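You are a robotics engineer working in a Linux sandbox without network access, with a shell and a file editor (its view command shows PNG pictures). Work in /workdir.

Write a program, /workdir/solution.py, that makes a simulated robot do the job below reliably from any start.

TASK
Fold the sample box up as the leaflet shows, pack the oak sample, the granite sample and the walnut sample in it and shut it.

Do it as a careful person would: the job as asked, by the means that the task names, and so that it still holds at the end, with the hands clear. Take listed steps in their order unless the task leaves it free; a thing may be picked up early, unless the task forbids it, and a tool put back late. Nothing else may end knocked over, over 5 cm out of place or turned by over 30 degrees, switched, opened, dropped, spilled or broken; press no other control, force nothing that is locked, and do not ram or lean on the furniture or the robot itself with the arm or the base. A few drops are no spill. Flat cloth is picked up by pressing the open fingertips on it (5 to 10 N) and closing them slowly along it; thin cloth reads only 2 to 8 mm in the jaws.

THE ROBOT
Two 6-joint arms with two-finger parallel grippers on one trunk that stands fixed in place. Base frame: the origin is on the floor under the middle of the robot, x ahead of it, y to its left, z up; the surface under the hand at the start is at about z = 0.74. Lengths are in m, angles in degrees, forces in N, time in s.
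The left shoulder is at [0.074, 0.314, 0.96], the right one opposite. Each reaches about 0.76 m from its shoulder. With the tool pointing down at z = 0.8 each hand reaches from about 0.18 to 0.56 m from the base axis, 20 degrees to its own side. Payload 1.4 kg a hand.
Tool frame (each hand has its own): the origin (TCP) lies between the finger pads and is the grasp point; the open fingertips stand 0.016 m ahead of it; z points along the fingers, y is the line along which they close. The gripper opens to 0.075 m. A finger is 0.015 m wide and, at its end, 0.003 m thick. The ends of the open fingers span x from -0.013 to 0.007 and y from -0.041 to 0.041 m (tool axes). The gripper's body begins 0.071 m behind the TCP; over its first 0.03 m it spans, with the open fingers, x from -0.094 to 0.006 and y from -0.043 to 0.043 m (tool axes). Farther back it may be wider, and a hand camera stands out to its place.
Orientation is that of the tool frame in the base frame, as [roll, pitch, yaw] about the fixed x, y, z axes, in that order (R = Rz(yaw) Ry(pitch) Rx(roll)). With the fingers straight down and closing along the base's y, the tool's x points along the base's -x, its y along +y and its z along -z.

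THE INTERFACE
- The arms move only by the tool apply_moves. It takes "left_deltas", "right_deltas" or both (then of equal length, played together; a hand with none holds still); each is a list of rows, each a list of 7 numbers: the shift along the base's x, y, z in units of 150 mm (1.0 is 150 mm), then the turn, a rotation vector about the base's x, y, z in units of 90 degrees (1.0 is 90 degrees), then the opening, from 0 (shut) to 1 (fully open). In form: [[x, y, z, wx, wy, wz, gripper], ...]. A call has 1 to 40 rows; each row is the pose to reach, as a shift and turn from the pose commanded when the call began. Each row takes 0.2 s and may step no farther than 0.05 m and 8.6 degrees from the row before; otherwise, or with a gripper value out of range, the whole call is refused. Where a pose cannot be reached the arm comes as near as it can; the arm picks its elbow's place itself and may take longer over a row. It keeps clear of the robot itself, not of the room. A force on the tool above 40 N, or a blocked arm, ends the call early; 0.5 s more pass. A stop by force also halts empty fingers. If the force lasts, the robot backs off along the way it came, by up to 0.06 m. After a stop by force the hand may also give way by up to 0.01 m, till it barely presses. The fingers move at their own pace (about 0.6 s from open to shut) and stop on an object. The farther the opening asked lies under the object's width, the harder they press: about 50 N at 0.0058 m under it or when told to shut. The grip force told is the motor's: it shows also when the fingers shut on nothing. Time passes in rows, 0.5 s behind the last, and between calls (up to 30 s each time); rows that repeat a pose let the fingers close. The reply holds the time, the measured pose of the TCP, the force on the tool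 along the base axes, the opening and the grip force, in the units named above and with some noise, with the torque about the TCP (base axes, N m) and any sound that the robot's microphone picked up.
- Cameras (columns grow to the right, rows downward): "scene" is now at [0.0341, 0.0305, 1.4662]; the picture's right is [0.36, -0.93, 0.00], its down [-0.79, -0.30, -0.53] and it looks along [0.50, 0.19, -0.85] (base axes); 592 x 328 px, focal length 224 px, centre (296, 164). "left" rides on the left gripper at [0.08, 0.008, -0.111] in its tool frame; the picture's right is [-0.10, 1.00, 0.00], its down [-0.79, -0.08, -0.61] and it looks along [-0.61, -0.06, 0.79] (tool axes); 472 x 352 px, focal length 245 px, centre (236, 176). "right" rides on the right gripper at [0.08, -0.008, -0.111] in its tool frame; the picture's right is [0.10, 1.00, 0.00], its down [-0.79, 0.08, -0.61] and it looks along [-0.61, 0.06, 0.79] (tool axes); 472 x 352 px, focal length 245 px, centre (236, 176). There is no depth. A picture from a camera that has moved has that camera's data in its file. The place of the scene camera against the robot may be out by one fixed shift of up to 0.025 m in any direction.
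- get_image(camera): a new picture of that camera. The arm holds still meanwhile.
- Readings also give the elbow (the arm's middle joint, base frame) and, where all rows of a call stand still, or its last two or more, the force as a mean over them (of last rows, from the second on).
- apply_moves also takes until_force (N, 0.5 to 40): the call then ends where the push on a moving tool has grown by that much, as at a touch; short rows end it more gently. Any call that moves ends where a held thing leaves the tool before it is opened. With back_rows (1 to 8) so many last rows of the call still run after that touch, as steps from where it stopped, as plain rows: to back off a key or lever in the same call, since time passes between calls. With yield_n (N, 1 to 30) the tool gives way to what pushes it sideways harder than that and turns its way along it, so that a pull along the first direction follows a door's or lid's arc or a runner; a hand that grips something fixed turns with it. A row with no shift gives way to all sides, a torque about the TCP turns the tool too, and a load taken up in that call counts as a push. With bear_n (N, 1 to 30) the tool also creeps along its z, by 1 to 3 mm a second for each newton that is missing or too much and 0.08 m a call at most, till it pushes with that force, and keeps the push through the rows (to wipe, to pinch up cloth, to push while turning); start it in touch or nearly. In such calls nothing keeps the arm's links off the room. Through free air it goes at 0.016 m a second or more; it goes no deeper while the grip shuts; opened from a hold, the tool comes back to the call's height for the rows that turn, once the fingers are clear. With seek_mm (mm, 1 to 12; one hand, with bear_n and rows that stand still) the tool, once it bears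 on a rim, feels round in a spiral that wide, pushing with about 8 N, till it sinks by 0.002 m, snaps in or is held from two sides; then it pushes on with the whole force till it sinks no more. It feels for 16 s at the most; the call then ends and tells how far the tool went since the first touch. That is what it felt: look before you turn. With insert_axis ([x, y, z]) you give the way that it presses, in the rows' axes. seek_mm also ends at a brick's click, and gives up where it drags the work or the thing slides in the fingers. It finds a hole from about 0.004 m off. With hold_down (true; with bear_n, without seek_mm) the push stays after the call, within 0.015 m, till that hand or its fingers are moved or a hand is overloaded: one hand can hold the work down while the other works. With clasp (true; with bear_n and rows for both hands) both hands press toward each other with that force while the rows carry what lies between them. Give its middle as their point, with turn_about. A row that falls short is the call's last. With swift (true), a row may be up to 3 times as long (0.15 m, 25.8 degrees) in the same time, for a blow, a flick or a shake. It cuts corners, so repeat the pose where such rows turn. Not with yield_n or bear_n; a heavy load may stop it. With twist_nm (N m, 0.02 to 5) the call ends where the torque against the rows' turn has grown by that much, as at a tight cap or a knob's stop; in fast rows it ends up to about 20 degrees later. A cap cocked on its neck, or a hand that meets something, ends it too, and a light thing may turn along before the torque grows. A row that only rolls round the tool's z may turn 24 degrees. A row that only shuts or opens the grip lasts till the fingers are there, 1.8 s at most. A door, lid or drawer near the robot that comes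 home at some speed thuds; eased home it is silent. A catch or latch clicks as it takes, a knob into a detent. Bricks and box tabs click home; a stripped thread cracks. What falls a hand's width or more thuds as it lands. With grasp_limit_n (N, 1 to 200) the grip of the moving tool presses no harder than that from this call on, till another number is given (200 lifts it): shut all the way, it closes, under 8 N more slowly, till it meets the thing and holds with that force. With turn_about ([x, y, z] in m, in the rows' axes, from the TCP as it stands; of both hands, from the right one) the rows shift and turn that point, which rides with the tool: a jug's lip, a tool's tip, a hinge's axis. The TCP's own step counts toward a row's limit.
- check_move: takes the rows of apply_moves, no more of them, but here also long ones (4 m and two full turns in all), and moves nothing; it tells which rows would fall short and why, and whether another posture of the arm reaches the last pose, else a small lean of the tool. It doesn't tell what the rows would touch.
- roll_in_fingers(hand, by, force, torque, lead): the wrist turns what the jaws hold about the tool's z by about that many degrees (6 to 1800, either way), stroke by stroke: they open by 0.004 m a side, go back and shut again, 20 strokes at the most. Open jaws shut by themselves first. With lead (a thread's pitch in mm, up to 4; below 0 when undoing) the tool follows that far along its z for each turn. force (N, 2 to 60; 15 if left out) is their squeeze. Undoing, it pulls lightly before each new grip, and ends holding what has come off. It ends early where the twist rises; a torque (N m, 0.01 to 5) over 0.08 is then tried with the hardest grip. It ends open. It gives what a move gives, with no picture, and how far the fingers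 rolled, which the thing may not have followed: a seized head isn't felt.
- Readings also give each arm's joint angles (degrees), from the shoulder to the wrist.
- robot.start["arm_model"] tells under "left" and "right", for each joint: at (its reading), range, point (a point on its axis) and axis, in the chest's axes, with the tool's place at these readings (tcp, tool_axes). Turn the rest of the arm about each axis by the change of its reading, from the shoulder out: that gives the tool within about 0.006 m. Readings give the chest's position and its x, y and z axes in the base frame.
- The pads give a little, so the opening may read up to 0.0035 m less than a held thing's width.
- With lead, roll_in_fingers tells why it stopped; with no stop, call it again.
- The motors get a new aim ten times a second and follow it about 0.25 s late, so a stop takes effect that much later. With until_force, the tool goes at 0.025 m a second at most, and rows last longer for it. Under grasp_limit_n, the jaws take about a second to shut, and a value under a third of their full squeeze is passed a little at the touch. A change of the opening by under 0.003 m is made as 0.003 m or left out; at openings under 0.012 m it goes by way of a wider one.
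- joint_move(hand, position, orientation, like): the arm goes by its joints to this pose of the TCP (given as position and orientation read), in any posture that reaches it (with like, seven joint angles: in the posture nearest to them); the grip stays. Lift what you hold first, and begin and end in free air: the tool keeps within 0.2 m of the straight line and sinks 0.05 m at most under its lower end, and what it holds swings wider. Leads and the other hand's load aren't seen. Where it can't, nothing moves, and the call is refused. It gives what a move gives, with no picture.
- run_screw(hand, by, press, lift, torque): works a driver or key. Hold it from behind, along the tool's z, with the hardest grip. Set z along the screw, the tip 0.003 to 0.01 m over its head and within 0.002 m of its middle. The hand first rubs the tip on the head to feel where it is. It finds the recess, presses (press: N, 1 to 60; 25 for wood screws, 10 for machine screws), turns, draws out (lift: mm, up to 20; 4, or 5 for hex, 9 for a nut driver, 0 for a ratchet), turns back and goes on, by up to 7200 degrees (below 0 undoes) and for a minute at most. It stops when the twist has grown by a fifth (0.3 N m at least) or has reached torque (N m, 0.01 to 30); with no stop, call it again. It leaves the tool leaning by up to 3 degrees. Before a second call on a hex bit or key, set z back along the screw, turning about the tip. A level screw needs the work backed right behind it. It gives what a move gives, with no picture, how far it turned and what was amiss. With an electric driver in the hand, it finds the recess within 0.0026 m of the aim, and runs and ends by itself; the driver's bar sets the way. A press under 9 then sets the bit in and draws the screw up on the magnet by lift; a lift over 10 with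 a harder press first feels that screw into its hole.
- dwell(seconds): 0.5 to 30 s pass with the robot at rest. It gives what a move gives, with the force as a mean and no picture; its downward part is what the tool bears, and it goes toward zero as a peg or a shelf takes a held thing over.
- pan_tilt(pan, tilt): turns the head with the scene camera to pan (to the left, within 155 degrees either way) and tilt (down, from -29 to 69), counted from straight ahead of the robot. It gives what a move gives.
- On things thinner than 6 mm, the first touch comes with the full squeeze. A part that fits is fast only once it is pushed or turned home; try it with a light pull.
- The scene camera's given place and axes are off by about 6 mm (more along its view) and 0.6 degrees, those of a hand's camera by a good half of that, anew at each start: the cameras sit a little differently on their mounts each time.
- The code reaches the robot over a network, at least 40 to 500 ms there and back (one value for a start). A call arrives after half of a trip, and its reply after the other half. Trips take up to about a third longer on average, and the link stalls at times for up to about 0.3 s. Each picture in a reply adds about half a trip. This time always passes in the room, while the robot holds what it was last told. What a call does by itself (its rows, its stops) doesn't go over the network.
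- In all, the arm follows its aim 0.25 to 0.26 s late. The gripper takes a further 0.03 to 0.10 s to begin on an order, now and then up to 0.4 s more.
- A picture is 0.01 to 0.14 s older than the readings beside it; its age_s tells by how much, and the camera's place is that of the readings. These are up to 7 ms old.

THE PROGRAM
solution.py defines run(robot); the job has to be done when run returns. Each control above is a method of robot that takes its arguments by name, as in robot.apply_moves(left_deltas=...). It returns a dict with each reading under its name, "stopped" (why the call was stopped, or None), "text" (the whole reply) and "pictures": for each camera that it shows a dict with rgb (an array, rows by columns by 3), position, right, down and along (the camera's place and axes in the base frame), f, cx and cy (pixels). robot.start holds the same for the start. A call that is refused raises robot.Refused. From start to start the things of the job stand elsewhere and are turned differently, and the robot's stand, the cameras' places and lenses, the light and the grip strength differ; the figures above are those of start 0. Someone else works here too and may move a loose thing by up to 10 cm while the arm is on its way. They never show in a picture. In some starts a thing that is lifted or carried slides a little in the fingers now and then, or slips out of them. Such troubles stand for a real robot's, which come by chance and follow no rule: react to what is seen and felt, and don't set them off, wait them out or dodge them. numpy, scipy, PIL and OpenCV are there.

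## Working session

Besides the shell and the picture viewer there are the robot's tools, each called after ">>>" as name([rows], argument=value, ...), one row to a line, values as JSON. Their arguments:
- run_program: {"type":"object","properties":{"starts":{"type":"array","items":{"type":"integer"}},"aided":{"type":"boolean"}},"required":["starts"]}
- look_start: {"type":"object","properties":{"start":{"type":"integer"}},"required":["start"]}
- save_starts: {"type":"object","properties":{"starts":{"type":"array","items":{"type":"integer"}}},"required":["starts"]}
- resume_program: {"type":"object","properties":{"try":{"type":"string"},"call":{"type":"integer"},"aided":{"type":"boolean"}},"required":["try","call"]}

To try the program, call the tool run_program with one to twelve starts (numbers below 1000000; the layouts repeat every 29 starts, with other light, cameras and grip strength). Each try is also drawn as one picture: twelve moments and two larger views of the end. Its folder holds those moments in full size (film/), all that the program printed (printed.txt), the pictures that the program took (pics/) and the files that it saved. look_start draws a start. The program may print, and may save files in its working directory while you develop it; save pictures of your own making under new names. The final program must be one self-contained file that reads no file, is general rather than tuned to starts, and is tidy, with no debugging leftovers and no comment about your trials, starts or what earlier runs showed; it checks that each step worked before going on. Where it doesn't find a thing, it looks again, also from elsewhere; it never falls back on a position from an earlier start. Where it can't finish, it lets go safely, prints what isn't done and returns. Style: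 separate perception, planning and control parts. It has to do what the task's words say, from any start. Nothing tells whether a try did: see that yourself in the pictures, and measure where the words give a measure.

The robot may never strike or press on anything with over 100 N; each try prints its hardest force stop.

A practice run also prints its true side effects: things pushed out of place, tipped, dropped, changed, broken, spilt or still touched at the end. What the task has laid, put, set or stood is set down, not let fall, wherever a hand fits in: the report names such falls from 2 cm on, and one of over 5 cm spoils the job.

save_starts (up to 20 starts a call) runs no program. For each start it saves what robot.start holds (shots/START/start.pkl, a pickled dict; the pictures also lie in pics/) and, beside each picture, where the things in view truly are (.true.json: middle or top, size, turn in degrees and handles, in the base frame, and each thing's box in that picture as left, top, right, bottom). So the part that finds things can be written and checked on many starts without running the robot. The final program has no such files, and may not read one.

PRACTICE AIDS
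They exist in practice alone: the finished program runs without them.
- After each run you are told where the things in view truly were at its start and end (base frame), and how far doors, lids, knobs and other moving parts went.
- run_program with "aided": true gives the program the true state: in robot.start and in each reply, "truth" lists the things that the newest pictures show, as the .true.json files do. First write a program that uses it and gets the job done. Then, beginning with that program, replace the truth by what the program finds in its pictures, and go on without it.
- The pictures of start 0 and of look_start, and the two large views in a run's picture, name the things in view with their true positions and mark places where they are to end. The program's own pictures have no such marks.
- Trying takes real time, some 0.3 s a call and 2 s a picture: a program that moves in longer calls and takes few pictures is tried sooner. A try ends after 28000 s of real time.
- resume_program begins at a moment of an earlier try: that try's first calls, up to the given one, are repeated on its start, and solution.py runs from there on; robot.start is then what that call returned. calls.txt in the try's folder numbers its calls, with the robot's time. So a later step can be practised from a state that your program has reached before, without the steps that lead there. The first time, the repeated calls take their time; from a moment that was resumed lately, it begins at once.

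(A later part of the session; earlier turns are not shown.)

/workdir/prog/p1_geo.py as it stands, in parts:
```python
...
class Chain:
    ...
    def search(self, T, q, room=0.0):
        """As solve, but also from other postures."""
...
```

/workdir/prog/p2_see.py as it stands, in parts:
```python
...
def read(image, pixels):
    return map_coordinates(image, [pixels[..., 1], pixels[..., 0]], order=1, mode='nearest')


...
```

```bash
cd /workdir; cat dbg.py; cat exp/x5.py; cat v/ed.py; ls runs | tail -15
```

```text
# ===== practice layer (not part of the final program) =====
import pickle, sys, types, time, traceback
np.set_printoptions(precision=1, suppress=True, linewidth=200)
TRUE={'front':'front wall','top':'wall top','inner':'inner wall','back':'back wall','lid':'lid','tuck':'lid flap',**{(k,s):f"{'left' if s>0 else 'right'} {n}" for s in (1,-1) for k,n in (('side','side'),('front ear','front ear'),('back ear','back ear'),('wing','lid wing'))}}
SHORT={k:(k[:2].upper() if isinstance(k,str) else ''.join(w[0] for w in k[0].split()).upper()+'+-'[k[1]<0]) for k in NAMES}
D=dict(n=0,truth={},step=0,gauge=np.zeros(2),shown={});FILM=[];STATES={};JOB=[None];LOG=open('log.txt','w');T0=time.time()
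COST={}
class Late(Exception): pass
LIMIT=[3000,700];RETRY=False
def say(*a,loud=False):
    print(f"[{D['n']}]",*a,file=LOG,flush=True)
    if loud: print(f"[{D['n']}]",*a)
def wrapped(owner,name):
    def deco(f):
        old=owner[name] if isinstance(owner,dict) else getattr(owner,name)
        g=lambda *a,**k:f(old,*a,**k)
        if isinstance(owner,dict): owner[name]=g
        else: setattr(owner,name,g)
    return deco
class Saver(pickle.Pickler):
    def persistent_id(s,o):
        if o is JOB[0].rig.robot: return 'robot'
        if isinstance(o,type) and globals().get(o.__name__) is o and o.__module__ in (__name__,'collections'): return o.__name__
def checkpoint():
    import io
    b=io.BytesIO();Saver(b).dump(JOB[0]);STATES[D['n']]=(b.getvalue(),copy.deepcopy(D))
def flush():
    pickle.dump(STATES,open('states.pkl','wb'));pickle.dump(FILM,open('film.pkl','wb'))
@wrapped(Rig,'call')
def _(old,s,control,**k):
    D['n']+=1
    if time.time()-T0>LIMIT[0] or time.time()-D.get('t',time.time())>LIMIT[1]: raise Late()
    t1=time.time()
    try: r=old(s,control,**k)
    except Halted as e: say('REFUSED',e,loud=True);raise
    c=COST.setdefault(control,[0,0]);c[0]+=1;c[1]=round(c[1]+time.time()-t1,1)
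    if control=='check_move' and 'short' in r['text']: D['chk']=D.get('chk',0)+1;D['chk']%10==1 and say('check:',re.sub(r'row [0-9, ]+ \(','(',r['text'])[:130])
    ex=[l for l in r['text'].split('\n') if l and not l.startswith(('left_','right_','chest','head pan','clock','stops so far','left joints','right joints'))]
    if ex and control=='apply_moves': say('says:',' | '.join(ex)[:260],loud=bool(r['stopped']) or 'heard' in r['text'] or 'reach' in r['text'])
    if r.get('truth') and control=='get_image': D['truth'].update({t['name']:t for t in r['truth']})
    if control=='get_image': FILM.append(dict(n=D['n'],cam=k['camera'],raw={a:b for a,b in r['pictures'][k['camera']].items() if a!='rgb'},truth=r.get('truth')))
    return r
@wrapped(Rig,'picture')
def _(old,s,arm=None):
    p=old(s,arm);b=JOB[0].box
    FILM[-1].update(T=p.T.copy(),grey=p.grey,hands=[(a.T,a.width/1000,a.joints) for a in s.arms],box=(b.pose,dict(b.angles)),q=getattr(p,'q',None),mount=getattr(p,'mount',None),gauge=D['gauge'],step=D['step'])
    return p
def place(arm):
    B=JOB[0].box.pose
    if B is None: return ''
    return f"{arm.name[0]} tip {np.round(apply(inverse(B)@arm.T,[0,0,.016])*1000).astype(int)} err {np.round(B[:3,:3].T@(arm.T-arm.last.aim.T)[:3,3]*1000).astype(int)} {np.degrees(B[:3,:3].T@unspin(arm.T[:3,:3]@arm.last.aim.T[:3,:3].T)).round().astype(int)} F {np.round(B[:3,:3].T@arm.load[:3]).astype(int)} w{arm.width:.0f}/{arm.last.aim.width:.0f}"
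def truths():
    out=''
    for k,n in TRUE.items():
        t=D['truth'].get('sample box '+n)
        if t and abs(t['now']-D['shown'].get(k,0))>1.4: D['shown'][k]=t['now'];out+=f" {SHORT[k]}={t['now']:.0f}"
    return out
PEEK=[]
@wrapped(Rig,'perform')
def _(old,s,arm,plan):
    for st in plan:
        old(s,arm,[st])
        if st.aims:
            if D['step'] in PEEK: s.picture()
            say('   ',place(arm),truths() if D['step'] in PEEK else '')
def versus(box):
    t=D['truth'].get('sample box');out=f"at {box.pose[0,3]:.3f} {box.pose[1,3]:.3f} {heading(box.pose[:,0]):.0f}"
    if t:
        c=apply(frame(box,'floor'),[0,0,.0015])
        out+=f" off {(c[:2]-t['centre'][:2]-D['gauge'])*1000} {wrap(2*(heading(box.pose[:,0])-t['yaw']-90))/2:.1f} t{t['tilt']}"
    for k,n in TRUE.items():
        e=box.angles.get(k,0)+(box.angles.get('floor',0) if k=='back' else 0);t=D['truth'].get('sample box '+n)
        if t and (abs(t['now']-e)>4 or abs(t['now']-D['shown'].get(k,0))>2): D['shown'][k]=t['now'];out+=f" {SHORT[k]} {e:.0f}/{t['now']:.0f}"
        elif not t and abs(e-D['shown'].get(k,0))>2: D['shown'][k]=e;out+=f" {SHORT[k]} {e:.0f}"
    return out
@wrapped(globals(),'track_box')
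def _(old,pictures,box,unsure={},reach=120):
    t=time.time();f=old(pictures,box,unsure,reach);FILM[-1].setdefault('tracks',[]).append(dict(count=len(pictures),box=tuple(box),unsure=unsure,reach=reach,got=tuple(f.box)))
    say(f'  track {f.found} {f.share:.2f} {time.time()-t:.1f}s');return f
@wrapped(globals(),'refit_box')
def _(old,pictures,box,slack,*a,**k):
    f=old(pictures,box,slack,*a,**k)
    if slack==2: say(f'  hover {f.found} {f.share:.2f} {offset(inverse(box.pose)@f.box.pose)[[0,1,5]]}')
    return f
@wrapped(globals(),'calibrate_arm')
def _(old,*a):
    r=old(*a);say('calibration',len(a[1]),r and r[0],loud=r is None);return r
@wrapped(Job,'look')
def _(old,s,*a,**k):
    old(s,*a,**k);say('look',versus(s.box));checkpoint()
@wrapped(Rig,'back_off')
def _(old,s,arm):
    D['halts']=D.get('halts',0)+1;old(s,arm)
    if D['halts']>=HALTS: D['halts']=0;raise Late()
HALTS=3
@wrapped(Rig,'insist')
def _(old,s,arm):
    say('    before',place(arm));old(s,arm)
@wrapped(Job,'search')
def _(old,s,*a,**k):
    r=old(s,*a,**k);say('search',versus(s.box),loud=D['step']>0);return r
@wrapped(Pinch,'__init__')
def _(old,s,*a):
    old(s,*a);say(f'pinch {s.name} {s.start:.0f}->{s.top:.0f} anchor {s.anchor:.0f}')
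@wrapped(Job,'get_ready')
def _(old,s):
    old(s);t=D['truth'].get('sample box')
    if t: D['gauge']=s.box.pose[:2,3]-t['centre'][:2]
    say('bench',np.round(np.array(s.bench)*1000),'gauge',D['gauge']*1000,'head',s.rig.head_error[0]*1000)
@wrapped(globals(),'match_sample')
def _(old,pictures,kind,near,reach,*a,**k):
    t0=time.time();S=old(pictures,kind,near,reach,*a,**k);o=f'  sample {kind} r{reach} {S.score:.2f} at {S.pose[:3,3]*1000-[0,0,740]} {time.time()-t0:.1f}s'
    ts=[t for n,t in D['truth'].items() if n.endswith(' sample')]
    if ts:
        t=min(ts,key=lambda t:np.linalg.norm(t['centre'][:2]-S.pose[:2,3]))
        o+=f" {t['name'][:3]} off {(S.pose[:3,3]-[*(t['centre'][:2]+D['gauge']),t['foot_top_z'][0]])*1000} {wrap(2*(heading(S.pose[:,0])-t['yaw']-90))/2:.0f}"
    FILM[-1].setdefault('samples',[]).append((len(pictures),kind,near,reach,S.pose));say(o);return S
@wrapped(Rig,'perform_together')
def _(old,s,plans):
    for i in range(len(next(iter(plans.values())))):
        old(s,{a:p[i:i+1] for a,p in plans.items()})
        if D['step'] in PEEK: s.picture()
        say('   ',*[place(a) for a in plans],truths() if D['step'] in PEEK else '')
def noted(step):
    def f():
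        try: return step()
        except Trouble as e:
            say('TROUBLE',e,[f'{x.name}:{x.lineno}' for x in traceback.extract_tb(e.__traceback__) if x.name not in ('_','<lambda>','f')][:6],loud=True);raise
    return f
Bench.__new__.__defaults__=(0.3,0.5);STOP=99;EXTRA=None
def run(robot):
    if robot.start['clock']>0:
        import io
        _,n,states=min(pickle.load(open('/workdir/resume.pkl','rb')),key=lambda e:abs(e[0]-robot.start['clock']));STATES.update({k:v for k,v in states.items() if k<=n});blob,d=states[n];D.update(d);D['t']=time.time()
        class Loader(pickle.Unpickler):
            def persistent_load(s,i): return robot if i=='robot' else globals()[i]
        job=JOB[0]=Loader(io.BytesIO(blob)).load()
        if not hasattr(job,'packed'): job.packed=[]
    else: job=JOB[0]=Job(Rig(robot))
    steps=job.steps();marks=[]
    try:
        while D['step']<min(len(steps),STOP):
            D['t']=time.time();checkpoint();say('STEP',D['step'],steps[D['step']][0],f'{time.time()-T0:.0f}s');marks.append(f"{D['step']}@{D['n']}")
            f=noted(steps[D['step']][1]);job.attempt(f) if RETRY else f();D['step']+=1
        checkpoint()
        D['t']=time.time()
        if EXTRA: EXTRA(job)
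        job.withdraw();say('DONE',loud=True)
    except Trouble as e: say('GAVE UP in',D['step'],e,loud=True)
    except Late: say('LATE in',D['step'],loud=True)
    finally: flush();say(COST);print(' '.join(marks),f'{time.time()-T0:.0f}s')
_run=run
def run(robot):
    global RETRY
    RETRY=robot.start['clock']==0
    _run(robot)
def sub(f,a,b,n=1):
    s=open(f).read();assert s.count(a)>=1,(f,a);open(f,'w').write(s.replace(a,b) if n==0 else s.replace(a,b,n))
def between(f,a,b,new):
    s=open(f).read();i=s.index(a);k=s.index(b,i);open(f,'w').write(s[:i]+new+s[k:])
g,se,sa,pl,c,j=['/workdir/prog/'+n for n in ('p1_geo.py','p2_see.py','p3_samples.py','p4_plan.py','p5_ctl.py','p6_job.py')]
099_start152
099_start174
099_start29
100_start101
100_start116
100_start123
100_start128
100_start133
100_start135
100_start137
100_start139
100_start141
100_start146
100_start147
100_start174
```

```bash
cd /workdir; awk '/STEP 3/,0' runs/100_start101/log.txt | cut -c1-210 | head -190
```

```text
[241] STEP 3 folding in the front ears 1280s
[244]   hover 149 0.89 [ 1.4 -1.   0.2]
[245]     r tip [  35 -105   25] err [4 1 3] [0 0 0] F [-1 -2  1] w50/50 
[246]     r tip [  35 -104   25] err [4 2 3] [0 0 0] F [ 1 -5  3] w2/0 
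[247]     r tip [ 83 -45  25] err [1 0 2] [0 0 0] F [ 2 -5 -1] w2/0 
[248]     r tip [ 84 -44  24] err [2 1 2] [0 0 0] F [ 0 -1 -1] w50/50 
[249]     r tip [ 84 -45  83] err [2 0 1] [1 0 0] F [-2  1 -2] w50/50 
[255]   track 417 0.78 0.2s
[255] look at 0.383 -0.430 82 off [ 1.7 -2.1] 0.3 t0
[275] calibration 9 [-0.   0.4  0.9  1.2  0.2 -0.3 -9.7 -5.7  0.6  0.1 -0.9  0.  -3.6 -0.4  0.1 -0.8 -0.1  0.1]
[281]   track 433 0.81 0.2s
[281] look at 0.383 -0.429 82 off [ 2.  -0.8] 0.5 t0
[284]   hover 123 0.82 [-2.5 -0.4 -0. ]
[285]     l tip [260   6  -1] err [ 4  6 -5] [ 1 -1  0] F [ 2  0 13] w0/0 
[288]   hover 74 0.73 [-2.7  2.1 -0.2]
[289]     r tip [-124  139   23] err [-3  0 -1] [0 0 0] F [ 0 -2  4] w4/4 
[290]     r tip [-38 100  27] err [6 1 0] [ 1 -2  0] F [-2 -3 -2] w19/19 
[291]     r tip [-89  89  78] err [ 2 -4 -1] [-1  0  0] F [-2 -2 -3] w45/45 
[297]   track 442 0.84 0.6s
[297] look at 0.384 -0.431 83 off [ 2.2 -1.3] -0.2 t0 FE+ 92/88
[300]   hover 36 0.44 [-2.6 -1.6  0. ]
[301]     r tip [-125 -134   26] err [-2  0  2] [0 1 0] F [ 0 -1  1] w4/4 
[302]     r tip [-34 -99  30] err [10 -1  0] [ 0 -2  0] F [1 5 0] w18/19 
[303]     r tip [-90 -90  79] err [ 1  2 -4] [1 0 0] F [ 1  0 -4] w45/45 
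[309]   track 440 0.83 0.5s
[309] look at 0.381 -0.430 82 off [ 1.6 -1.5] 0.1 t0 FE- 91/-8
[309] STEP 4 rolling over the front wall 1442s
[312]   hover 146 0.83 [-1.2 -1.4  0.2]
[313]     r tip [-130    9   -5] err [ 9  6 -2] [ 2 -2 -1] F [-8 -2 -2] w75/75 
[314]     r tip [-94   3  34] err [ 4  6 -4] [ 1 -1 -1] F [0 4 2] w31/30 
[315]     r tip [-100    8   36] err [11 -2  3] [-1 -2  1] F [11  2 12] w15/13 
[316]     r tip [-113   13   37] err [ 1  2 -2] [0 0 0] F [ 1  0 -2] w35/35 
[317]     r tip [-113   11  117] err [ 1  1 -3] [0 0 0] F [ 0  0 -1] w35/35 
[323]   track 412 0.77 0.5s
[323]   track 456 0.86 0.3s
[323] look at 0.382 -0.448 84 off [ 0.9 -1.3] 0.1 t0 FR 57/0 TO 0/16 S+ 75/74 S- 78/78 FE- 91/90
[326]   hover 142 0.82 [-0.9 -1.3 -0.2]
[327]     r tip [-107    7   69] err [ 6  4 -5] [ 1 -1  0] F [-1  0  2] w29/30 
[328]     r tip [-95  -7  42] err [3 5 0] [ 1 -1  0] F [-3 -2  0] w29/30 
[329]     r tip [-115   17   32] err [-3  6 -1] [ 0  0 -1] F [ 3 -2  6] w13/13 
[330]     r tip [-112   15   38] err [ 2  3 -1] [ 1 -1  0] F [ 2  1 -2] w35/35 
[331]     r tip [-113   15  117] err [ 1  4 -3] [ 0 -1  0] F [ 1  0 -2] w35/35 
[337]   track 450 0.87 0.5s
[337]   track 392 0.79 0.4s
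[337] look at 0.383 -0.448 84 off [ 1.4 -1.7] 0.2 t0 FR 43/49 TO 41/46
[340]   hover 135 0.75 [-2.3 -0.5  0.2]
[341]     r tip [-175    5   61] err [ 0  0 -1] [0 0 0] F [1 0 1] w60/60 
[342]     before r tip [-73   6  59] err [ 6  1 -4] [ 1 -1  0] F [-7 -4  1] w57/56
[344]     r tip [-80   5  60] err [ 0  0 -2] [0 1 0] F [-2 -1  2] w57/56 
[345]     before r tip [-66   6  55] err [-3  1  3] [ 0  1 -1] F [-6 -2  6] w44/44
[346]     r tip [-66   6  53] err [-2  1  1] [ 0  1 -1] F [-5  0  9] w44/44 
[347]     before r tip [-62   6  45] err [ 3 -5 33] [-1 -1 -1] F [-2  1 26] w33/31
[350]     r tip [-72   7  69] err [-6 -4  2] [-1  2 -1] F [-1  0 -2] w52/53 
[356]   track 488 0.87 0.4s
[356]   track 384 0.73 0.2s
[356]   track 436 0.80 0.4s
[356] look at 0.383 -0.448 84 off [ 2.  -1.8] 0.3 t0 FR 52/40 TO 45/48 S+ 84/86 S- 84/85
[361]   hover 135 0.80 [ 0.8  0.2 -0. ]
[362]     r tip [  30 -106   23] err [ 0 -1  1] [0 0 0] F [-1  0  2] w49/50 
[363]     r tip [  30 -104   23] err [0 1 1] [0 0 0] F [0 2 2] w2/0 
[364]     r tip [  49 -101   24] err [ 0 -2  1] [0 1 0] F [-2 -5 -1] w2/0 
[365]     r tip [ 50 -99  22] err [0 0 0] [0 0 0] F [ 0  0 -1] w50/50 
[366]     r tip [ 50 -98  81] err [ 0  1 -1] [0 0 0] F [-1  0 -1] w50/50 
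[372]   track 467 0.83 0.2s
[372] look at 0.384 -0.427 82 off [ 2.2 -2.3] 0.2 t0 FR 52/50
[375]   hover 134 0.89 [-0.5 -1.2  0.1]
[376]     l tip [257   5  -1] err [-1  6 -5] [ 1 -1  0] F [ 2  2 12] w0/0 
[379]   hover 118 0.77 [-2.1 -0.6  0.2]
[380]     r tip [-173    6   62] err [-1  1 -2] [0 0 0] F [1 0 2] w60/60 
[381]     before r tip [-72   9  58] err [ 7  4 -5] [ 1 -1  0] F [-5 -3  0] w57/56
[384]     r tip [-84   1  59] err [-4 -4 -4] [-1  2  0] F [-2 -2  0] w57/56 
[385]     before r tip [-65   2  50] err [-2 -2 -3] [-1  1  0] F [-2  0  5] w44/44
[385]     r tip [-65   2  50] err [-2 -2 -3] [-1  1  0] F [-2  0  5] w44/44 
[386]     before r tip [-62   6   9] err [ 3 -5 -3] [-1  0  0] F [-2 -1  7] w30/31
[387]     r tip [-63  11   4] err [ 2  0 -8] [0 0 0] F [ 0 -4  6] w30/31 
[388]     r tip [-73  10   6] err [ 2 -1 -6] [-1  0  0] F [ 0 -1  1] w8/0 
[389]     r tip [-73  10   8] err [ 4  0 -6] [-3 -6 -1] F [-10   1  21] w11/0 
[390]     r tip [-74  10  15] err [ 3 -1  3] [-1 -1 -1] F [1 3 1] w9/0 
[391]     r tip [-75  10  16] err [ 1 -1  3] [-1  0  0] F [1 2 1] w44/44 
[392]     r tip [-65  18  68] err [ 4  0 -4] [ 0 -1  0] F [-1 -1 -2] w44/44 
[398]   track 371 0.69 0.4s
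[398]   track 438 0.82 0.2s
[398]   track 357 0.68 0.4s
[398] look at 0.384 -0.427 82 off [ 2.2 -2.3] 0.4 t0 FR 92/50 TO 90/70 IN 90/2 S+ 89/88 S- 90/88
[398] STEP 5 locking the front wall 1733s
[401]   hover 208 0.88 [-0.5  2.  -0.6]
[402]     r tip [-74   3  55] err [-2  1  1] [ 0  0 -1] F [0 0 3] w0/0 
[403]     r tip [-74   4  54] err [-1  1  0] [ 0  0 -1] F [ 0  1 10] w0/0 
[404]     r tip [-74   4  52] err [-2  1 -2] [ 0  0 -1] F [ 1 -1 17] w0/0 
[405]     r tip [-72   6  50] err [ 0  3 -4] [ 1  0 -1] F [ 0  0 24] w0/0 
[406]     r tip [-72   8  44] err [  0   5 -10] [ 1  0 -1] F [-1 -1 30] w0/0 
[407]     r tip [-75   6  95] err [-3  3  1] [ 0  0 -1] F [ 2  1 -2] w0/0 
[413]   track 347 0.65 0.4s
[413]   track 432 0.80 0.2s
[413]   track 365 0.70 0.4s
[413] look at 0.384 -0.428 82 off [ 1.4 -3.8] 0.2 t0 FR 91/90 TO 90/70 IN 90/105
[416]   hover 58 0.29 [-1.2 -0.5  0.3]
[422]   track 345 0.65 0.2s
[422] look at 0.385 -0.425 82 off [ 2.7 -0.8] 0.3 t0 FR 96/51 TO 90/52 IN 90/63 S+ 84/86 S- 87/85 FE- 87/88
[425]   hover 77 0.37 [ 0.6 -1.  -0.4]
[426]     r tip [-93   4  22] err [-18   4  10] [ 1  5 -1] F [-3  1  5] w50/50 
[427]     r tip [-120    2   40] err [-43   2  27] [ 1 11  0] F [-5  5 13] w2/0 
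[428]     r tip [-113    4   32] err [-34   3  17] [ 2 11 -1] F [-1  4 24] w2/0 
[429]     r tip [-117    2   39] err [-40   2  26] [ 1 10 -1] F [-3  2  8] w2/0 
[430]     r tip [-84  -5  24] err [-9 -5 11] [-1  1  0] F [0 0 3] w45/44 
[431]     r tip [-67   7  70] err [ 0  0 -2] [0 0 0] F [-1  0 -2] w45/44 
[437]   track 419 0.73 0.4s
[437]   track 381 0.73 0.2s
[437]   track 432 0.77 0.4s
[437] look at 0.385 -0.426 82 off [ 2.4 -2.1] 0.3 t0 FR 26/51 IN 85/63
[440]   hover 115 0.67 [-0.4 -0.7 -0.1]
[441]     r tip [-90   9  43] err [-1  0  3] [0 0 0] F [-1  0  3] w75/75 
[442]     before r tip [-24  16  59] err [20  4  4] [ 1 -4  0] F [-3 -1  1] w75/75
[445]     r tip [-46  13  52] err [ 0  1 -3] [0 2 0] F [3 2 1] w75/75 
[446]     before r tip [-55  14  14] err [12  9 -7] [ 2 -2  0] F [2 2 1] w24/24
[452]     r tip [-67   6  76] err [ 1  2 -1] [1 1 0] F [ 1 -1 -2] w44/44 
[458]   track 438 0.79 0.4s
[458]   track 322 0.60 0.2s
[458]   track 413 0.76 0.4s
[458] look at 0.385 -0.427 83 off [ 1.3 -1.2] 0.6 t0 FR 31/18 TO 46/54 IN 24/50 S+ 83/82 S- 77/77
[461]   hover 108 0.57 [-1.8 -0.5 -0.1]
[462]     r tip [-158    7   71] err [2 2 0] [0 0 0] F [1 0 2] w60/60 
[463]     before r tip [-68  11  50] err [ 8  6 -3] [ 2 -1  0] F [-4 -2  0] w60/60
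[466]     r tip [-78   3  49] err [-1 -2 -3] [0 1 0] F [-3 -3  0] w60/60 
[467]     before r tip [-69   5  39] err [-6  0 -5] [0 2 0] F [-2 -1  1] w44/44
[470]     r tip [-65  -1  39] err [-2 -5 -5] [-1  2  0] F [-1  1  1] w44/44 
[471]     before r tip [-56  14   5] err [ 8  3 -7] [ 1 -1  0] F [-1  0  4] w31/31
[474]     r tip [-66   9   5] err [-1 -2 -7] [0 1 0] F [7 5 4] w30/31 
[475]     r tip [-69  18   7] err [ 5  6 -5] [ 2 -1  0] F [0 1 2] w0/0 
[476]     r tip [-70  20   3] err [  8   8 -11] [2 0 0] F [ 2 -2 13] w0/0 
[477]     r tip [-76  13  11] err [ 0  1 -2] [1 0 0] F [ 0  1 -2] w0/0 
[478]     r tip [-77  11  12] err [ 0  0 -1] [1 0 0] F [ 1 -1 -2] w44/44 
[479]     r tip [-67  20  73] err [2 2 1] [0 0 0] F [ 0  0 -2] w44/44 
[485]   track 421 0.80 0.4s
[485]   track 235 0.43 0.2s
[485]   track 431 0.79 0.4s
[485] look at 0.389 -0.429 83 off [ 1.2 -1.6] 0.5 t0 FR 24/14 TO 51/42 IN 83/59 S+ 72/72 S- 71/72
[488]   hover 106 0.65 [-1.8 -0.   0. ]
[489]     r tip [-92  10  41] err [-2  1  1] [0 0 0] F [0 0 2] w75/75 
[490]     before r tip [-24  21  58] err [22  8  2] [ 2 -4  0] F [-4 -1 -1] w75/75
[496]     r tip [-46  14 108] err [ 1  2 -2] [1 0 0] F [ 0  0 -2] w75/75 
[502]   track 400 0.76 0.4s
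[502]   track 235 0.43 0.2s
[502]   track 472 0.84 0.4s
[502] look at 0.389 -0.429 83 off [ 0.8 -1.5] 0.4 t0 FR 24/14 TO 50/49 IN 49/57
[505]   hover 127 0.62 [-0.4 -0.9 -0. ]
[506]     r tip [-91   6  43] err [-2 -2  3] [0 0 0] F [-1 -1  3] w75/75 
[507]     before r tip [-21  19  58] err [23  7  2] [ 3 -5  0] F [-1  0  0] w75/75
[513]     r tip [-45  11 111] err [ 0 -1  1] [1 0 0] F [ 0 -1 -2] w75/75 
[519]   track 413 0.78 0.4s
[519]   track 231 0.42 0.2s
[519]   track 498 0.88 0.3s
[519] look at 0.389 -0.429 83 off [ 1.1 -1.7] 0.4 t0 FR 24/14 TO 50/47 IN 49/58 FE- 91/90
[522]   hover 131 0.65 [-0.6 -0.7  0.1]
[523]     r tip [-92   9  43] err [-3  1  3] [-1  0  0] F [0 0 3] w75/75 
[524]     before r tip [-21  17  58] err [23  6  2] [ 2 -5  0] F [-1  0  0] w75/75
[527]     r tip [-49   7  57] err [-3 -4  2] [-1  1  0] F [ 2  2 -1] w75/75 
[528]     before r tip [-47  15  29] err [12  9 -8] [ 2 -3  0] F [0 0 2] w38/40
[534]     r tip [-59   6  89] err [ 1  1 -2] [1 0 0] F [ 1  0 -3] w58/58 
[534] LATE in 5
[534] {'apply_moves': [305, 1922.0], 'pan_tilt': [3, 4.9], 'get_image': [120, 90.0], 'check_move': [106, 87.2]}
```

```bash
cd /workdir; awk '/STEP 5/,0' runs/100_start141/log.txt | cut -c1-240 | head -90
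```

```text
[446] STEP 5 locking the front wall 1054s
[449]   hover 183 0.88 [-0.7  1.5 -0.6]
[450]     r tip [-73   3  55] err [-1  1  1] [0 0 0] F [ 1 -1  2] w0/0 
[451]     r tip [-73   4  53] err [ 0  2 -1] [0 0 0] F [1 0 9] w0/0 
[452]     r tip [-72   4  51] err [ 1  2 -3] [0 0 0] F [ 0 -1 16] w0/0 
[453]     r tip [-71   6  49] err [ 1  3 -5] [1 0 0] F [-1  0 23] w0/0 
[454]     r tip [-70   9  45] err [ 2  6 -9] [ 1 -1  0] F [-2 -3 29] w0/0 
[455]     r tip [-73   4  95] err [0 1 1] [0 0 0] F [ 0  0 -2] w0/0 
[461]   track 382 0.70 0.3s
[461]   track 403 0.78 0.2s
[461]   track 357 0.70 0.4s
[461] look at 0.388 -0.391 90 off [-0.4 -2.5] 0.6 t0 FR 91/90 TO 90/90 IN 90/90
[461] STEP 6 folding in the back ears 1090s
[464]   hover 61 0.85 [ 1.2  0.3 -0. ]
[465]     r tip [122 130  27] err [-1  0  1] [0 0 0] F [-1  1  3] w4/4 
[466]     r tip [38 94 30] err [-5  0  3] [-1  1 -1] F [ 1 -2 -1] w19/19 
[467]     r tip [89 90 80] err [-1  0  2] [0 0 0] F [-1  3 -1] w45/45 
[473]   track 413 0.84 0.4s
[473] look at 0.441 -0.403 96 off [ 0.1 -1.8] 0.3 t0 BE+ 2/2
[476]   hover 68 0.91 [ 0.9  0.6 -0. ]
[477]     r tip [124 122  27] err [-1 -1  0] [0 0 0] F [-2 -1  3] w4/4 
[478]     r tip [35 93 29] err [-6 -2  2] [ 0  2 -1] F [ 0 -3 -2] w16/16 
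[479]     r tip [88 89 78] err [-2  0  1] [0 0 0] F [-1  1 -2] w45/45 
[485]   track 408 0.82 0.6s
[485] look at 0.498 -0.416 101 off [ 0.7 -2. ] 0.4 t0 FE+ 86/90 FE- 85/90
[488]   hover 70 0.90 [ 0.7  0.3 -0.1]
[489]     r tip [124 123  27] err [-1  0  1] [0 0 0] F [0 0 1] w4/4 
[490]     r tip [34 96 30] err [-7 -1  3] [0 1 0] F [ 0 -3 -2] w13/13 
[491]     r tip [88 91 80] err [-1  2  3] [0 0 0] F [-1  1 -2] w45/45 
[497]   track 413 0.84 0.5s
[497] look at 0.555 -0.426 103 off [ 0.8 -2. ] 0.3 t0 FE+ 84/90 FE- 85/90
[500]   hover 76 0.93 [ 1.2  0.4 -0.1]
[501]     r tip [125 124  28] err [0 0 1] [0 0 0] F [-1 -1  2] w4/4 
[502]     r tip [35 99 28] err [-5  0  0] [ 0  1 -1] F [-1 -3 -1] w11/10 
[503]     r tip [90 91 78] err [0 1 0] [0 0 0] F [ 0  2 -3] w46/45 
[509]   track 410 0.82 0.5s
[509] look at 0.609 -0.440 102 off [ 0.9 -2.5] -0.0 t0 FE+ 84/90 FE- 84/90
[509] TROUBLE an ear does not stay in ['fold_ears:1974']
[519]   track 416 0.79 0.2s
[519] look at 0.611 -0.441 102 off [ 2.9 -2.8] 0.3 t0 FE+ 85/90 FE- 84/90
[519] TROUBLE the right hand cannot get there ['fold_ears:1964', 'slide_to:1892', 'work:1836', 'approach:1812', 'choose:1674']
[526]   track 434 0.81 0.2s
[526] look at 0.611 -0.440 102 off [ 2.7 -2.5] 0.3 t0 FE+ 85/90 FE- 84/90
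[526] TROUBLE the right hand cannot get there ['fold_ears:1964', 'slide_to:1892', 'work:1836', 'approach:1812', 'choose:1674']
[526] GAVE UP in 6 the right hand cannot get there
[526] {'apply_moves': [278, 1092.5], 'pan_tilt': [2, 2.9], 'get_image': [131, 75.2], 'check_move': [115, 43.2]}
```

```bash
cd /workdir; for d in runs/100_start* runs/099_start* runs/098_start* runs/097_start*; do [ -f $d/log.txt ] || continue; grep -q "STEP 4" $d/log.txt || continue; python3 - $d <<'E'
import sys,re
d=sys.argv[1];L=open(d+'/log.txt').read().split('\n')
st=0;S={};out=[]
for l in L:
    m=re.search(r'STEP (\d+)',l)
    if m:
        st=int(m.group(1))
        if st in(3,4,5,6): out.append(f"|{st}@{l.split(']')[0][1:]} S{S.get('S+')},{S.get('S-')}")
    if 'look at' in l:
        for k,a in re.findall(r' (S[+-]) (\d+)',l): S[k]=a
        if st in(4,5):
            f=re.findall(r'FR (\d+)',l);out.append(f"L{f[0] if f else ''}({S.get('S+')},{S.get('S-')})")
    if st in(4,5) and 'says' in l: out.append('CLICK' if 'click' in l else 'stop' )
print(d[5:],' '.join(out))
E
done
```

```text
100_start101 |3@241 S85,85 |4@309 S85,85 L57(75,78) L43(75,78) L52(84,84) L52(84,84) L92(89,90) |5@398 S89,90 L91(89,90) L96(84,87) L26(84,87) L31(83,77) L24(72,71) L24(72,71) L24(72,71)
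100_start128 |3@216 S85,84 |4@284 S85,84 L56(85,84) L44(85,84) CLICK L91(88,90) |5@333 S88,90 L91(88,90) |6@348 S88,90
100_start133 |3@235 S84,86 |4@303 S84,83 L55(72,76) L42(72,76) L50(83,74) stop CLICK L91(88,90) |5@374 S88,90 L91(88,90) |6@389 S88,90
100_start135 |3@226 S85,86 |4@294 S82,86 L57(82,86) L41(82,86) stop L88(87,91) |5@343 S87,91 CLICK L86(87,91) |6@358 S87,91
100_start137 |3@211 S85,84 |4@279 S83,84 L56(83,84) L42(83,84) CLICK L86(91,91) |5@328 S91,91 L86(91,91) |6@343 S91,91
100_start139 |3@210 S84,84 |4@278 S83,86 L56(83,86) L41(83,86) L89(88,91) |5@327 S88,91 CLICK L86(88,91) |6@342 S88,91
100_start141 |3@286 S84,86 |4@388 S84,86 L(84,86) stop stop L45(84,86) CLICK L90(88,90) |5@446 S88,90 L91(88,90) |6@461 S88,90
100_start146 |3@211 S86,84 |4@288 S82,84 L56(77,79) L43(77,79) L51(85,85) CLICK L92(89,92) |5@356 S89,92 L92(89,92) |6@371 S89,92
100_start147 |3@223 S84,86 |4@300 S84,86 L55(84,86) L43(84,86) CLICK L92(88,90) |5@347 S88,90 L91(88,90) |6@362 S88,90
098_start124 |4@313 SNone,None stop CLICK L91(89,91) |5@336 S89,91 L(89,91)
097_start124 |4@313 SNone,None stop CLICK stop
```

```bash
cd /workdir; awk '/STEP 1 /,/STEP 5/' runs/100_start141/log.txt | grep -v "track\|hover" | cut -c1-200 | head -150
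```

```text
[27] STEP 1 folding up the far side 40s
[27] pinch ('side', -1) 0->50 anchor 18
[31]     r tip [  -1 -122   -1] err [-1 -1 -2] [-1  0  0] F [-3  1 26] w75/75 
[32]     r tip [  -2 -116   -2] err [-2  1 -3] [0 0 0] F [ 3 -6 25] w68/55 
[33]     r tip [  -2 -122   69] err [-1 -2  0] [0 0 0] F [-1  0 -2] w75/75 
[39] look at 0.422 -0.276 6 off [-0.9 -0.8] -0.1 t0 S- 7/8
[39] pinch ('side', -1) 0->50 anchor 18
[43]     r tip [  -1 -123   -1] err [ 0  0 -2] [-2  0  0] F [ 2  0 27] w74/75 
[44]     r tip [   0 -118   -1] err [ 0  0 -2] [-1  0  0] F [ 1 -5 25] w66/55 
[45]     r tip [   0 -120   68] err [0 0 0] [0 0 0] F [ 5 -1 -2] w75/75 
[51] look at 0.423 -0.271 6 off [-0.4 -1.2] -0.4 t0 S- 18/19
[51] pinch ('side', -1) 18->69 anchor 23
[55]     r tip [  -1 -116    0] err [-1  1 -3] [0 0 0] F [ 1 -1 27] w75/75 
[56]     r tip [  -2 -110   -1] err [-1  4 -4] [1 0 0] F [ 0 -6 26] w71/58 
[57]     r tip [  -2 -117   66] err [-2 -1  0] [0 0 0] F [ 0  0 -2] w75/75 
[63] look at 0.423 -0.262 5 off [-1.1 -1.1] 0.3 t0 S- 24/26
[63] pinch ('side', -1) 24->77 anchor 25
[67]     r tip [  -1 -115    0] err [-1 -1 -3] [0 0 0] F [ 0 -1 26] w75/75 
[68]     r tip [  -2 -108   -1] err [-1  4 -4] [1 0 0] F [ 1 -6 26] w70/59 
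[69] says: stopped in row 7 (right hand): the force on the tool passed its limit at 40 N (the readings are from after the stop); the commanded pose is now the measured one
[73]     r tip [  -1 -106   62] err [-2  1 -5] [0 0 0] F [-1 -1 -3] w73/73 
[80] look at 0.425 -0.246 4 off [-0.5 -1.2] 0.1 t0
[80] pinch ('side', -1) 25->132 anchor 25
[84]     r tip [  -1 -115    0] err [-1 -2 -3] [0 0 0] F [ 2 -2 27] w75/75 
[85]     r tip [  -2 -108   -1] err [-2  3 -4] [1 0 0] F [ 2 -6 25] w68/59 
[86] says: stopped in row 13 (right hand): the force on the tool passed its limit at 40 N (the readings are from after the stop); the commanded pose is now the measured one
[90]     r tip [  -2 -102   68] err [-2  2 -4] [0 0 0] F [-1 -1 -2] w60/60 
[97] look at 0.425 -0.229 3 off [-0.1 -1.6] 0.4 t0 S- 30/32
[97] pinch ('side', -1) 30->132 anchor 28
[101]     r tip [  -1 -114    1] err [-1 -2 -2] [-1  0  0] F [-1  1 26] w75/75 
[102]     r tip [  -2 -104    0] err [-2  6 -3] [1 0 0] F [-1 -4 25] w60/59 
[103]     r tip [  -1 -109   71] err [-1  0 -1] [0 0 0] F [ 0  0 -2] w75/75 
[109] look at 0.425 -0.228 4 off [-0.3 -0.1] 0.6 t0 S- 66/67
[113]     r tip [  31 -119   22] err [ 1 -1  0] [0 0 0] F [-1  1  2] w50/50 
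[114]     r tip [  30 -117   23] err [0 1 1] [0 0 0] F [-2  1  3] w2/0 
[115]     r tip [  65 -219   25] err [ 2 -3  2] [-1 -1  0] F [ 6 -3  1] w2/0 
[116]     r tip [  64 -215   23] err [1 1 1] [0 0 0] F [ 2 -2  0] w50/50 
[117]     r tip [  62 -214   79] err [-1  2 -3] [0 0 0] F [-1 -1 -1] w50/50 
[123] look at 0.404 -0.393 48 off [-0.7 -1.2] -0.1 t0
[123] pinch ('side', -1) 66->157 anchor 50
[127]     r tip [  0 -88   0] err [ 0  2 -3] [0 0 0] F [ 0  0 27] w75/75 
[128]     r tip [  1 -77  -1] err [ 0 10 -4] [2 0 0] F [ 2 -8 23] w60/59 
[130]     r tip [ -2 -89  62] err [-2  0  0] [0 0 0] F [ 0  1 -1] w75/75 
[136] look at 0.402 -0.391 48 off [-0.5 -0.8] -0.3 t0 S- 77/77
[136] pinch ('side', -1) 77->157 anchor 59
[140]     r tip [  2 -80   0] err [ 1  1 -3] [0 0 0] F [ 1 -2 26] w75/75 
[141]     r tip [  1 -69  -2] err [ 0  9 -5] [2 0 0] F [ 2 -7 23] w60/59 
[142]     r tip [ -2 -81  59] err [-2  0  0] [1 0 0] F [ 0  2 -2] w75/75 
[148] look at 0.400 -0.387 47 off [-0.7 -0.1] 0.1 t0 S- 81/81 FE- -3/-3 BE- -4/-3
[148] pinch ('side', -1) 81->159 anchor 62
[152]     r tip [  1 -76   0] err [ 1  2 -3] [0 0 0] F [ 0 -4 27] w75/75 
[153]     r tip [  1 -67  -1] err [ 0  8 -4] [2 0 0] F [ 3 -9 25] w64/59 
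[154]     r tip [ -1 -78  57] err [-2  0 -1] [0 0 0] F [ 0  2 -2] w75/75 
[160] look at 0.399 -0.385 47 off [-0.7 -0.1] -0.2 t0 S- 83/84 FE- -5/-5 BE- -6/-5
[160] pinch ('side', -1) 83->161 anchor 64
[164]     r tip [  2 -73   0] err [ 1  2 -3] [0 0 0] F [ 2 -2 27] w75/75 
[165]     r tip [  1 -66  -1] err [ 0  7 -4] [2 0 0] F [ 0 -7 25] w67/59 
[166]     r tip [  0 -75  58] err [-1  0  0] [0 0 0] F [ 0  1 -1] w74/75 
[172] look at 0.397 -0.383 46 off [-1.  -0.5] 0.5 t0 S- 86/86 FE- -10/-10 BE- -11/-10
[172] STEP 2 folding up the near side 387s
[172] pinch ('side', 1) 0->50 anchor 18
[176]     r tip [ -2 126  -1] err [-2  5 -2] [1 0 0] F [ 0 -1 26] w74/75 
[177]     r tip [ -1 121   0] err [-1  3 -1] [1 0 0] F [ 1  8 24] w64/55 
[178]     r tip [  0 120  70] err [0 0 1] [0 0 0] F [ 0  0 -2] w75/75 
[184] look at 0.400 -0.386 47 off [-0.6 -1.9] -0.5 t0 S+ 8/10
[184] pinch ('side', 1) 0->50 anchor 18
[188]     r tip [ -1 128  -1] err [-1  5 -1] [2 0 0] F [ 0 -5 27] w74/75 
[189]     r tip [  0 123   0] err [ 0  5 -1] [1 0 0] F [-1  8 25] w62/55 
[190]     r tip [  1 121  69] err [0 1 1] [0 0 0] F [ 1  1 -2] w74/75 
[196] look at 0.401 -0.387 47 off [-0.4 -1.7] -0.4 t0 S+ 20/21
[196] pinch ('side', 1) 20->72 anchor 24
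[200]     r tip [  0 119   1] err [ 0  3 -2] [0 0 0] F [-1  1 26] w75/75 
[201]     r tip [  0 114   1] err [ 0  0 -2] [0 0 0] F [-1  8 24] w68/59 
[202] says: stopped in row 2 (right hand): the force on the tool passed its limit at 40 N (the readings are from after the stop); the commanded pose is now the measured one
[206]     r tip [  0 115  57] err [ 2  0 -2] [ 0 -1  0] F [ 1  0 -2] w75/75 
[213] look at 0.402 -0.388 47 off [-1.3 -2. ] -0.3 t0
[213] pinch ('side', 1) 21->73 anchor 24
[217]     r tip [  0 120   1] err [-1  5 -2] [1 0 0] F [-1  1 26] w75/75 
[218]     r tip [  1 114   1] err [ 0  1 -2] [0 0 0] F [-1  7 24] w68/59 
[219]     r tip [  0 115  66] err [0 0 1] [0 1 0] F [-1  2 -2] w75/75 
[225] look at 0.411 -0.395 47 off [-0.4 -2.1] 0.2 t0 S+ 28/28
[225] pinch ('side', 1) 28->133 anchor 27
[229]     r tip [  0 119   0] err [-1  5 -3] [1 0 0] F [-1  0 27] w75/75 
[230]     r tip [  1 112   1] err [ 0  1 -2] [0 0 0] F [-1  8 25] w68/59 
[231] says: stopped in row 20 (right hand): the held thing left the tool; the commanded pose is now the measured one
[232]     r tip [  5 105  65] err [ 4 -5 -9] [-2  0  1] F [ 0  0 -2] w75/75 
[238] look at 0.422 -0.406 47 off [-0.8 -1.8] -0.1 t0 S+ 55/56
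[238] pinch ('side', 1) 55->132 anchor 42
[242]     r tip [ -1 101   0] err [-1  3 -3] [1 0 0] F [-1 -1 25] w75/75 
[243]     r tip [ 0 90  1] err [ 0 -5 -2] [-1  0  0] F [-2  7 23] w61/59 
[244]     r tip [ 0 97 63] err [-1 -1  2] [0 0 0] F [ 2 -2 -3] w75/75 
[250] look at 0.423 -0.406 47 off [-0.9 -2.4] -0.1 t0 S+ 69/69
[250] pinch ('side', 1) 69->157 anchor 53
[254]     r tip [-1 91  0] err [-1  3 -3] [1 0 0] F [-2  1 23] w75/75 
[255]     r tip [ 0 81  1] err [-1 -5 -2] [0 0 0] F [ 0  7 24] w60/59 
[256]     r tip [ 1 87 63] err [0 0 1] [0 0 0] F [ 0 -1 -3] w75/75 
[262] look at 0.424 -0.407 47 off [-0.2 -1.8] -0.2 t0 S+ 77/78
[262] pinch ('side', 1) 77->157 anchor 59
[266]     r tip [ 0 83  0] err [-1  2 -3] [0 0 0] F [-1  2 25] w75/75 
[267]     r tip [ 0 73  0] err [-1 -6 -3] [-1  0  0] F [-1  9 25] w62/59 
[268]     r tip [ 0 80 59] err [-1 -1  0] [0 0 0] F [ 0 -1 -2] w75/75 
[274] look at 0.425 -0.407 47 off [-0.5 -1.4] -0.3 t0 S+ 81/81 FE+ -6/-6 BE+ -5/-6
[274] pinch ('side', 1) 81->159 anchor 63
[278]     r tip [ 0 81  0] err [-1  3 -3] [1 0 0] F [-2  1 26] w74/75 
[279]     r tip [ 0 72  0] err [ 0 -4 -3] [ 0  1 -1] F [-2  9 24] w64/59 
[280]     r tip [ 0 77 58] err [-1  0  0] [0 1 0] F [ 0  0 -2] w74/75 
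[286] look at 0.426 -0.408 47 off [-0.5 -1.9] -0.2 t0 S+ 84/84
[286] STEP 3 folding in the front ears 653s
[290]     r tip [  31 -111   23] err [ 1 -4  1] [0 0 1] F [0 0 2] w50/50 
[291]     r tip [  30 -109   19] err [ 0 -2 -3] [0 0 1] F [ 3 -7  3] w2/0 
[292]     r tip [ 90 -18  20] err [ 1 -6 -3] [0 0 1] F [ 2 -4 -1] w2/0 
[293]     r tip [ 91 -16  18] err [ 3 -3 -4] [ 1 -1  0] F [ 0  0 -1] w50/50 
[294]     r tip [ 91 -15  79] err [ 2 -2 -3] [ 1 -1  0] F [-3  3 -3] w50/50 
[300] look at 0.397 -0.384 89 off [-0.7 -1.2] -0.4 t0
[320] calibration 9 [ -0.3   0.2   0.8  -2.1  -2.3  -0.4 -13.7  -1.1   2.9   0.   -0.7   0.1  -2.1  -1.1  -7.5  -0.3  -0.2  -0.1]
[326] look at 0.397 -0.383 89 off [-0.4 -0.1] -0.2 t0
[330]     l tip [260   4   2] err [ 4  4 -2] [ 1 -1  0] F [ 3  2 15] w0/0 
[334]     r tip [-125  131   25] err [-1 -2  1] [0 0 0] F [0 1 2] w4/4 
[335]     r tip [-39  97  27] err [5 0 0] [ 1 -2  0] F [-3 -3 -1] w19/19 
[336]     r tip [-89  89  79] err [ 2 -3  1] [ 0 -1  0] F [ 0  0 -3] w45/45 
[342] look at 0.398 -0.383 89 off [-0.9 -0.4] 0.1 t0 FE+ 88/86
[343] check: right hand would fall short: (row 8: the arm can't take that pose from this posture; short by 0.005 m and 0.0 degrees; another pos
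[347]     r tip [-122 -132   22] err [ 1  4 -4] [0 0 1] F [-2 -4  0] w4/4 
[348]     r tip [-32 -96  34] err [12  2  5] [-3 -2  1] F [0 4 2] w18/19 
[349]     r tip [-82 -82  76] err [ 9  9 -6] [ 0 -1  0] F [ 1  1 -2] w45/45 
[355] look at 0.373 -0.384 84 off [-1.4  0.5] -0.1 t0 FE- 0/-10
[364] look at 0.373 -0.384 84 off [-1.6  0.6] -0.2 t0 FE- 0/1
[368]     r tip [-112 -107   38] err [11 18 13] [ 1 -1  0] F [-4 -8  8] w4/4 
[369]     r tip [-23 -59  32] err [17 37  5] [ 0 -3  0] F [0 3 2] w16/16 
[370]     r tip [-67 -42  71] err [20 47 -7] [ 4 -2  0] F [ 1  1 -2] w45/45 
[376] look at 0.358 -0.384 81 off [-0.7  0. ] -0.3 t0
[380]     r tip [-126 -123   26] err [1 5 1] [0 1 1] F [-1 -2  1] w4/4 
[381]     r tip [-36 -93  30] err [8 7 3] [-2 -1  0] F [0 4 1] w12/13 
[382]     r tip [-86 -81  73] err [ 7 11 -4] [0 0 0] F [ 1  0 -2] w45/45 
[388] look at 0.350 -0.383 79 off [-0.9  0.7] 0.3 t0 FE- 91/91
[388] STEP 4 rolling over the front wall 898s
[394]     r tip [  26 -107   22] err [-3 -2  0] [0 0 0] F [1 0 2] w49/50 
[395]     r tip [  26 -106   22] err [-3 -1  0] [0 0 0] F [ 0 -2  3] w2/0 
[396]     r tip [  56 -136   23] err [-2  0  0] [0 0 0] F [ 1 -5 -1] w2/0 
[397]     r tip [  56 -133   20] err [-2  2 -2] [0 0 0] F [ 0 -2 -1] w50/50 
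[398]     r tip [  57 -132   82] err [-1  3  0] [0 0 0] F [ 0  0 -2] w50/50 
[404] look at 0.389 -0.379 88 off [-2.  -0.9] -0.0 t0
[408]     l tip [259   4   2] err [ 3  4 -2] [ 1 -1  0] F [ 4  5 17] w0/0 
[412]     r tip [-130    6   -3] err [9 4 1] [ 1 -2 -1] F [-8 -2 -3] w75/75 
[413]     r tip [-97   3  34] err [ 1  5 -4] [1 0 0] F [-1  3  2] w30/30 
[414] says: stopped in row 15 (right hand): the held thing left the tool; the commanded pose is now the measured one
[415] says: stopped in row 3 (left hand): the arm was blocked; the commanded pose is now the measured one
[418]     r tip [-127   14   94] err [-2  4  0] [1 0 0] F [ 0  3 -2] w33/33 
[425] look at 0.390 -0.394 89 off [-1.1 -1.4] 0.4 t0 FR 45/0 TO 39/43
[429]     r tip [-175    2   63] err [ 0 -1  1] [0 0 0] F [-1  0  3] w60/60 
```

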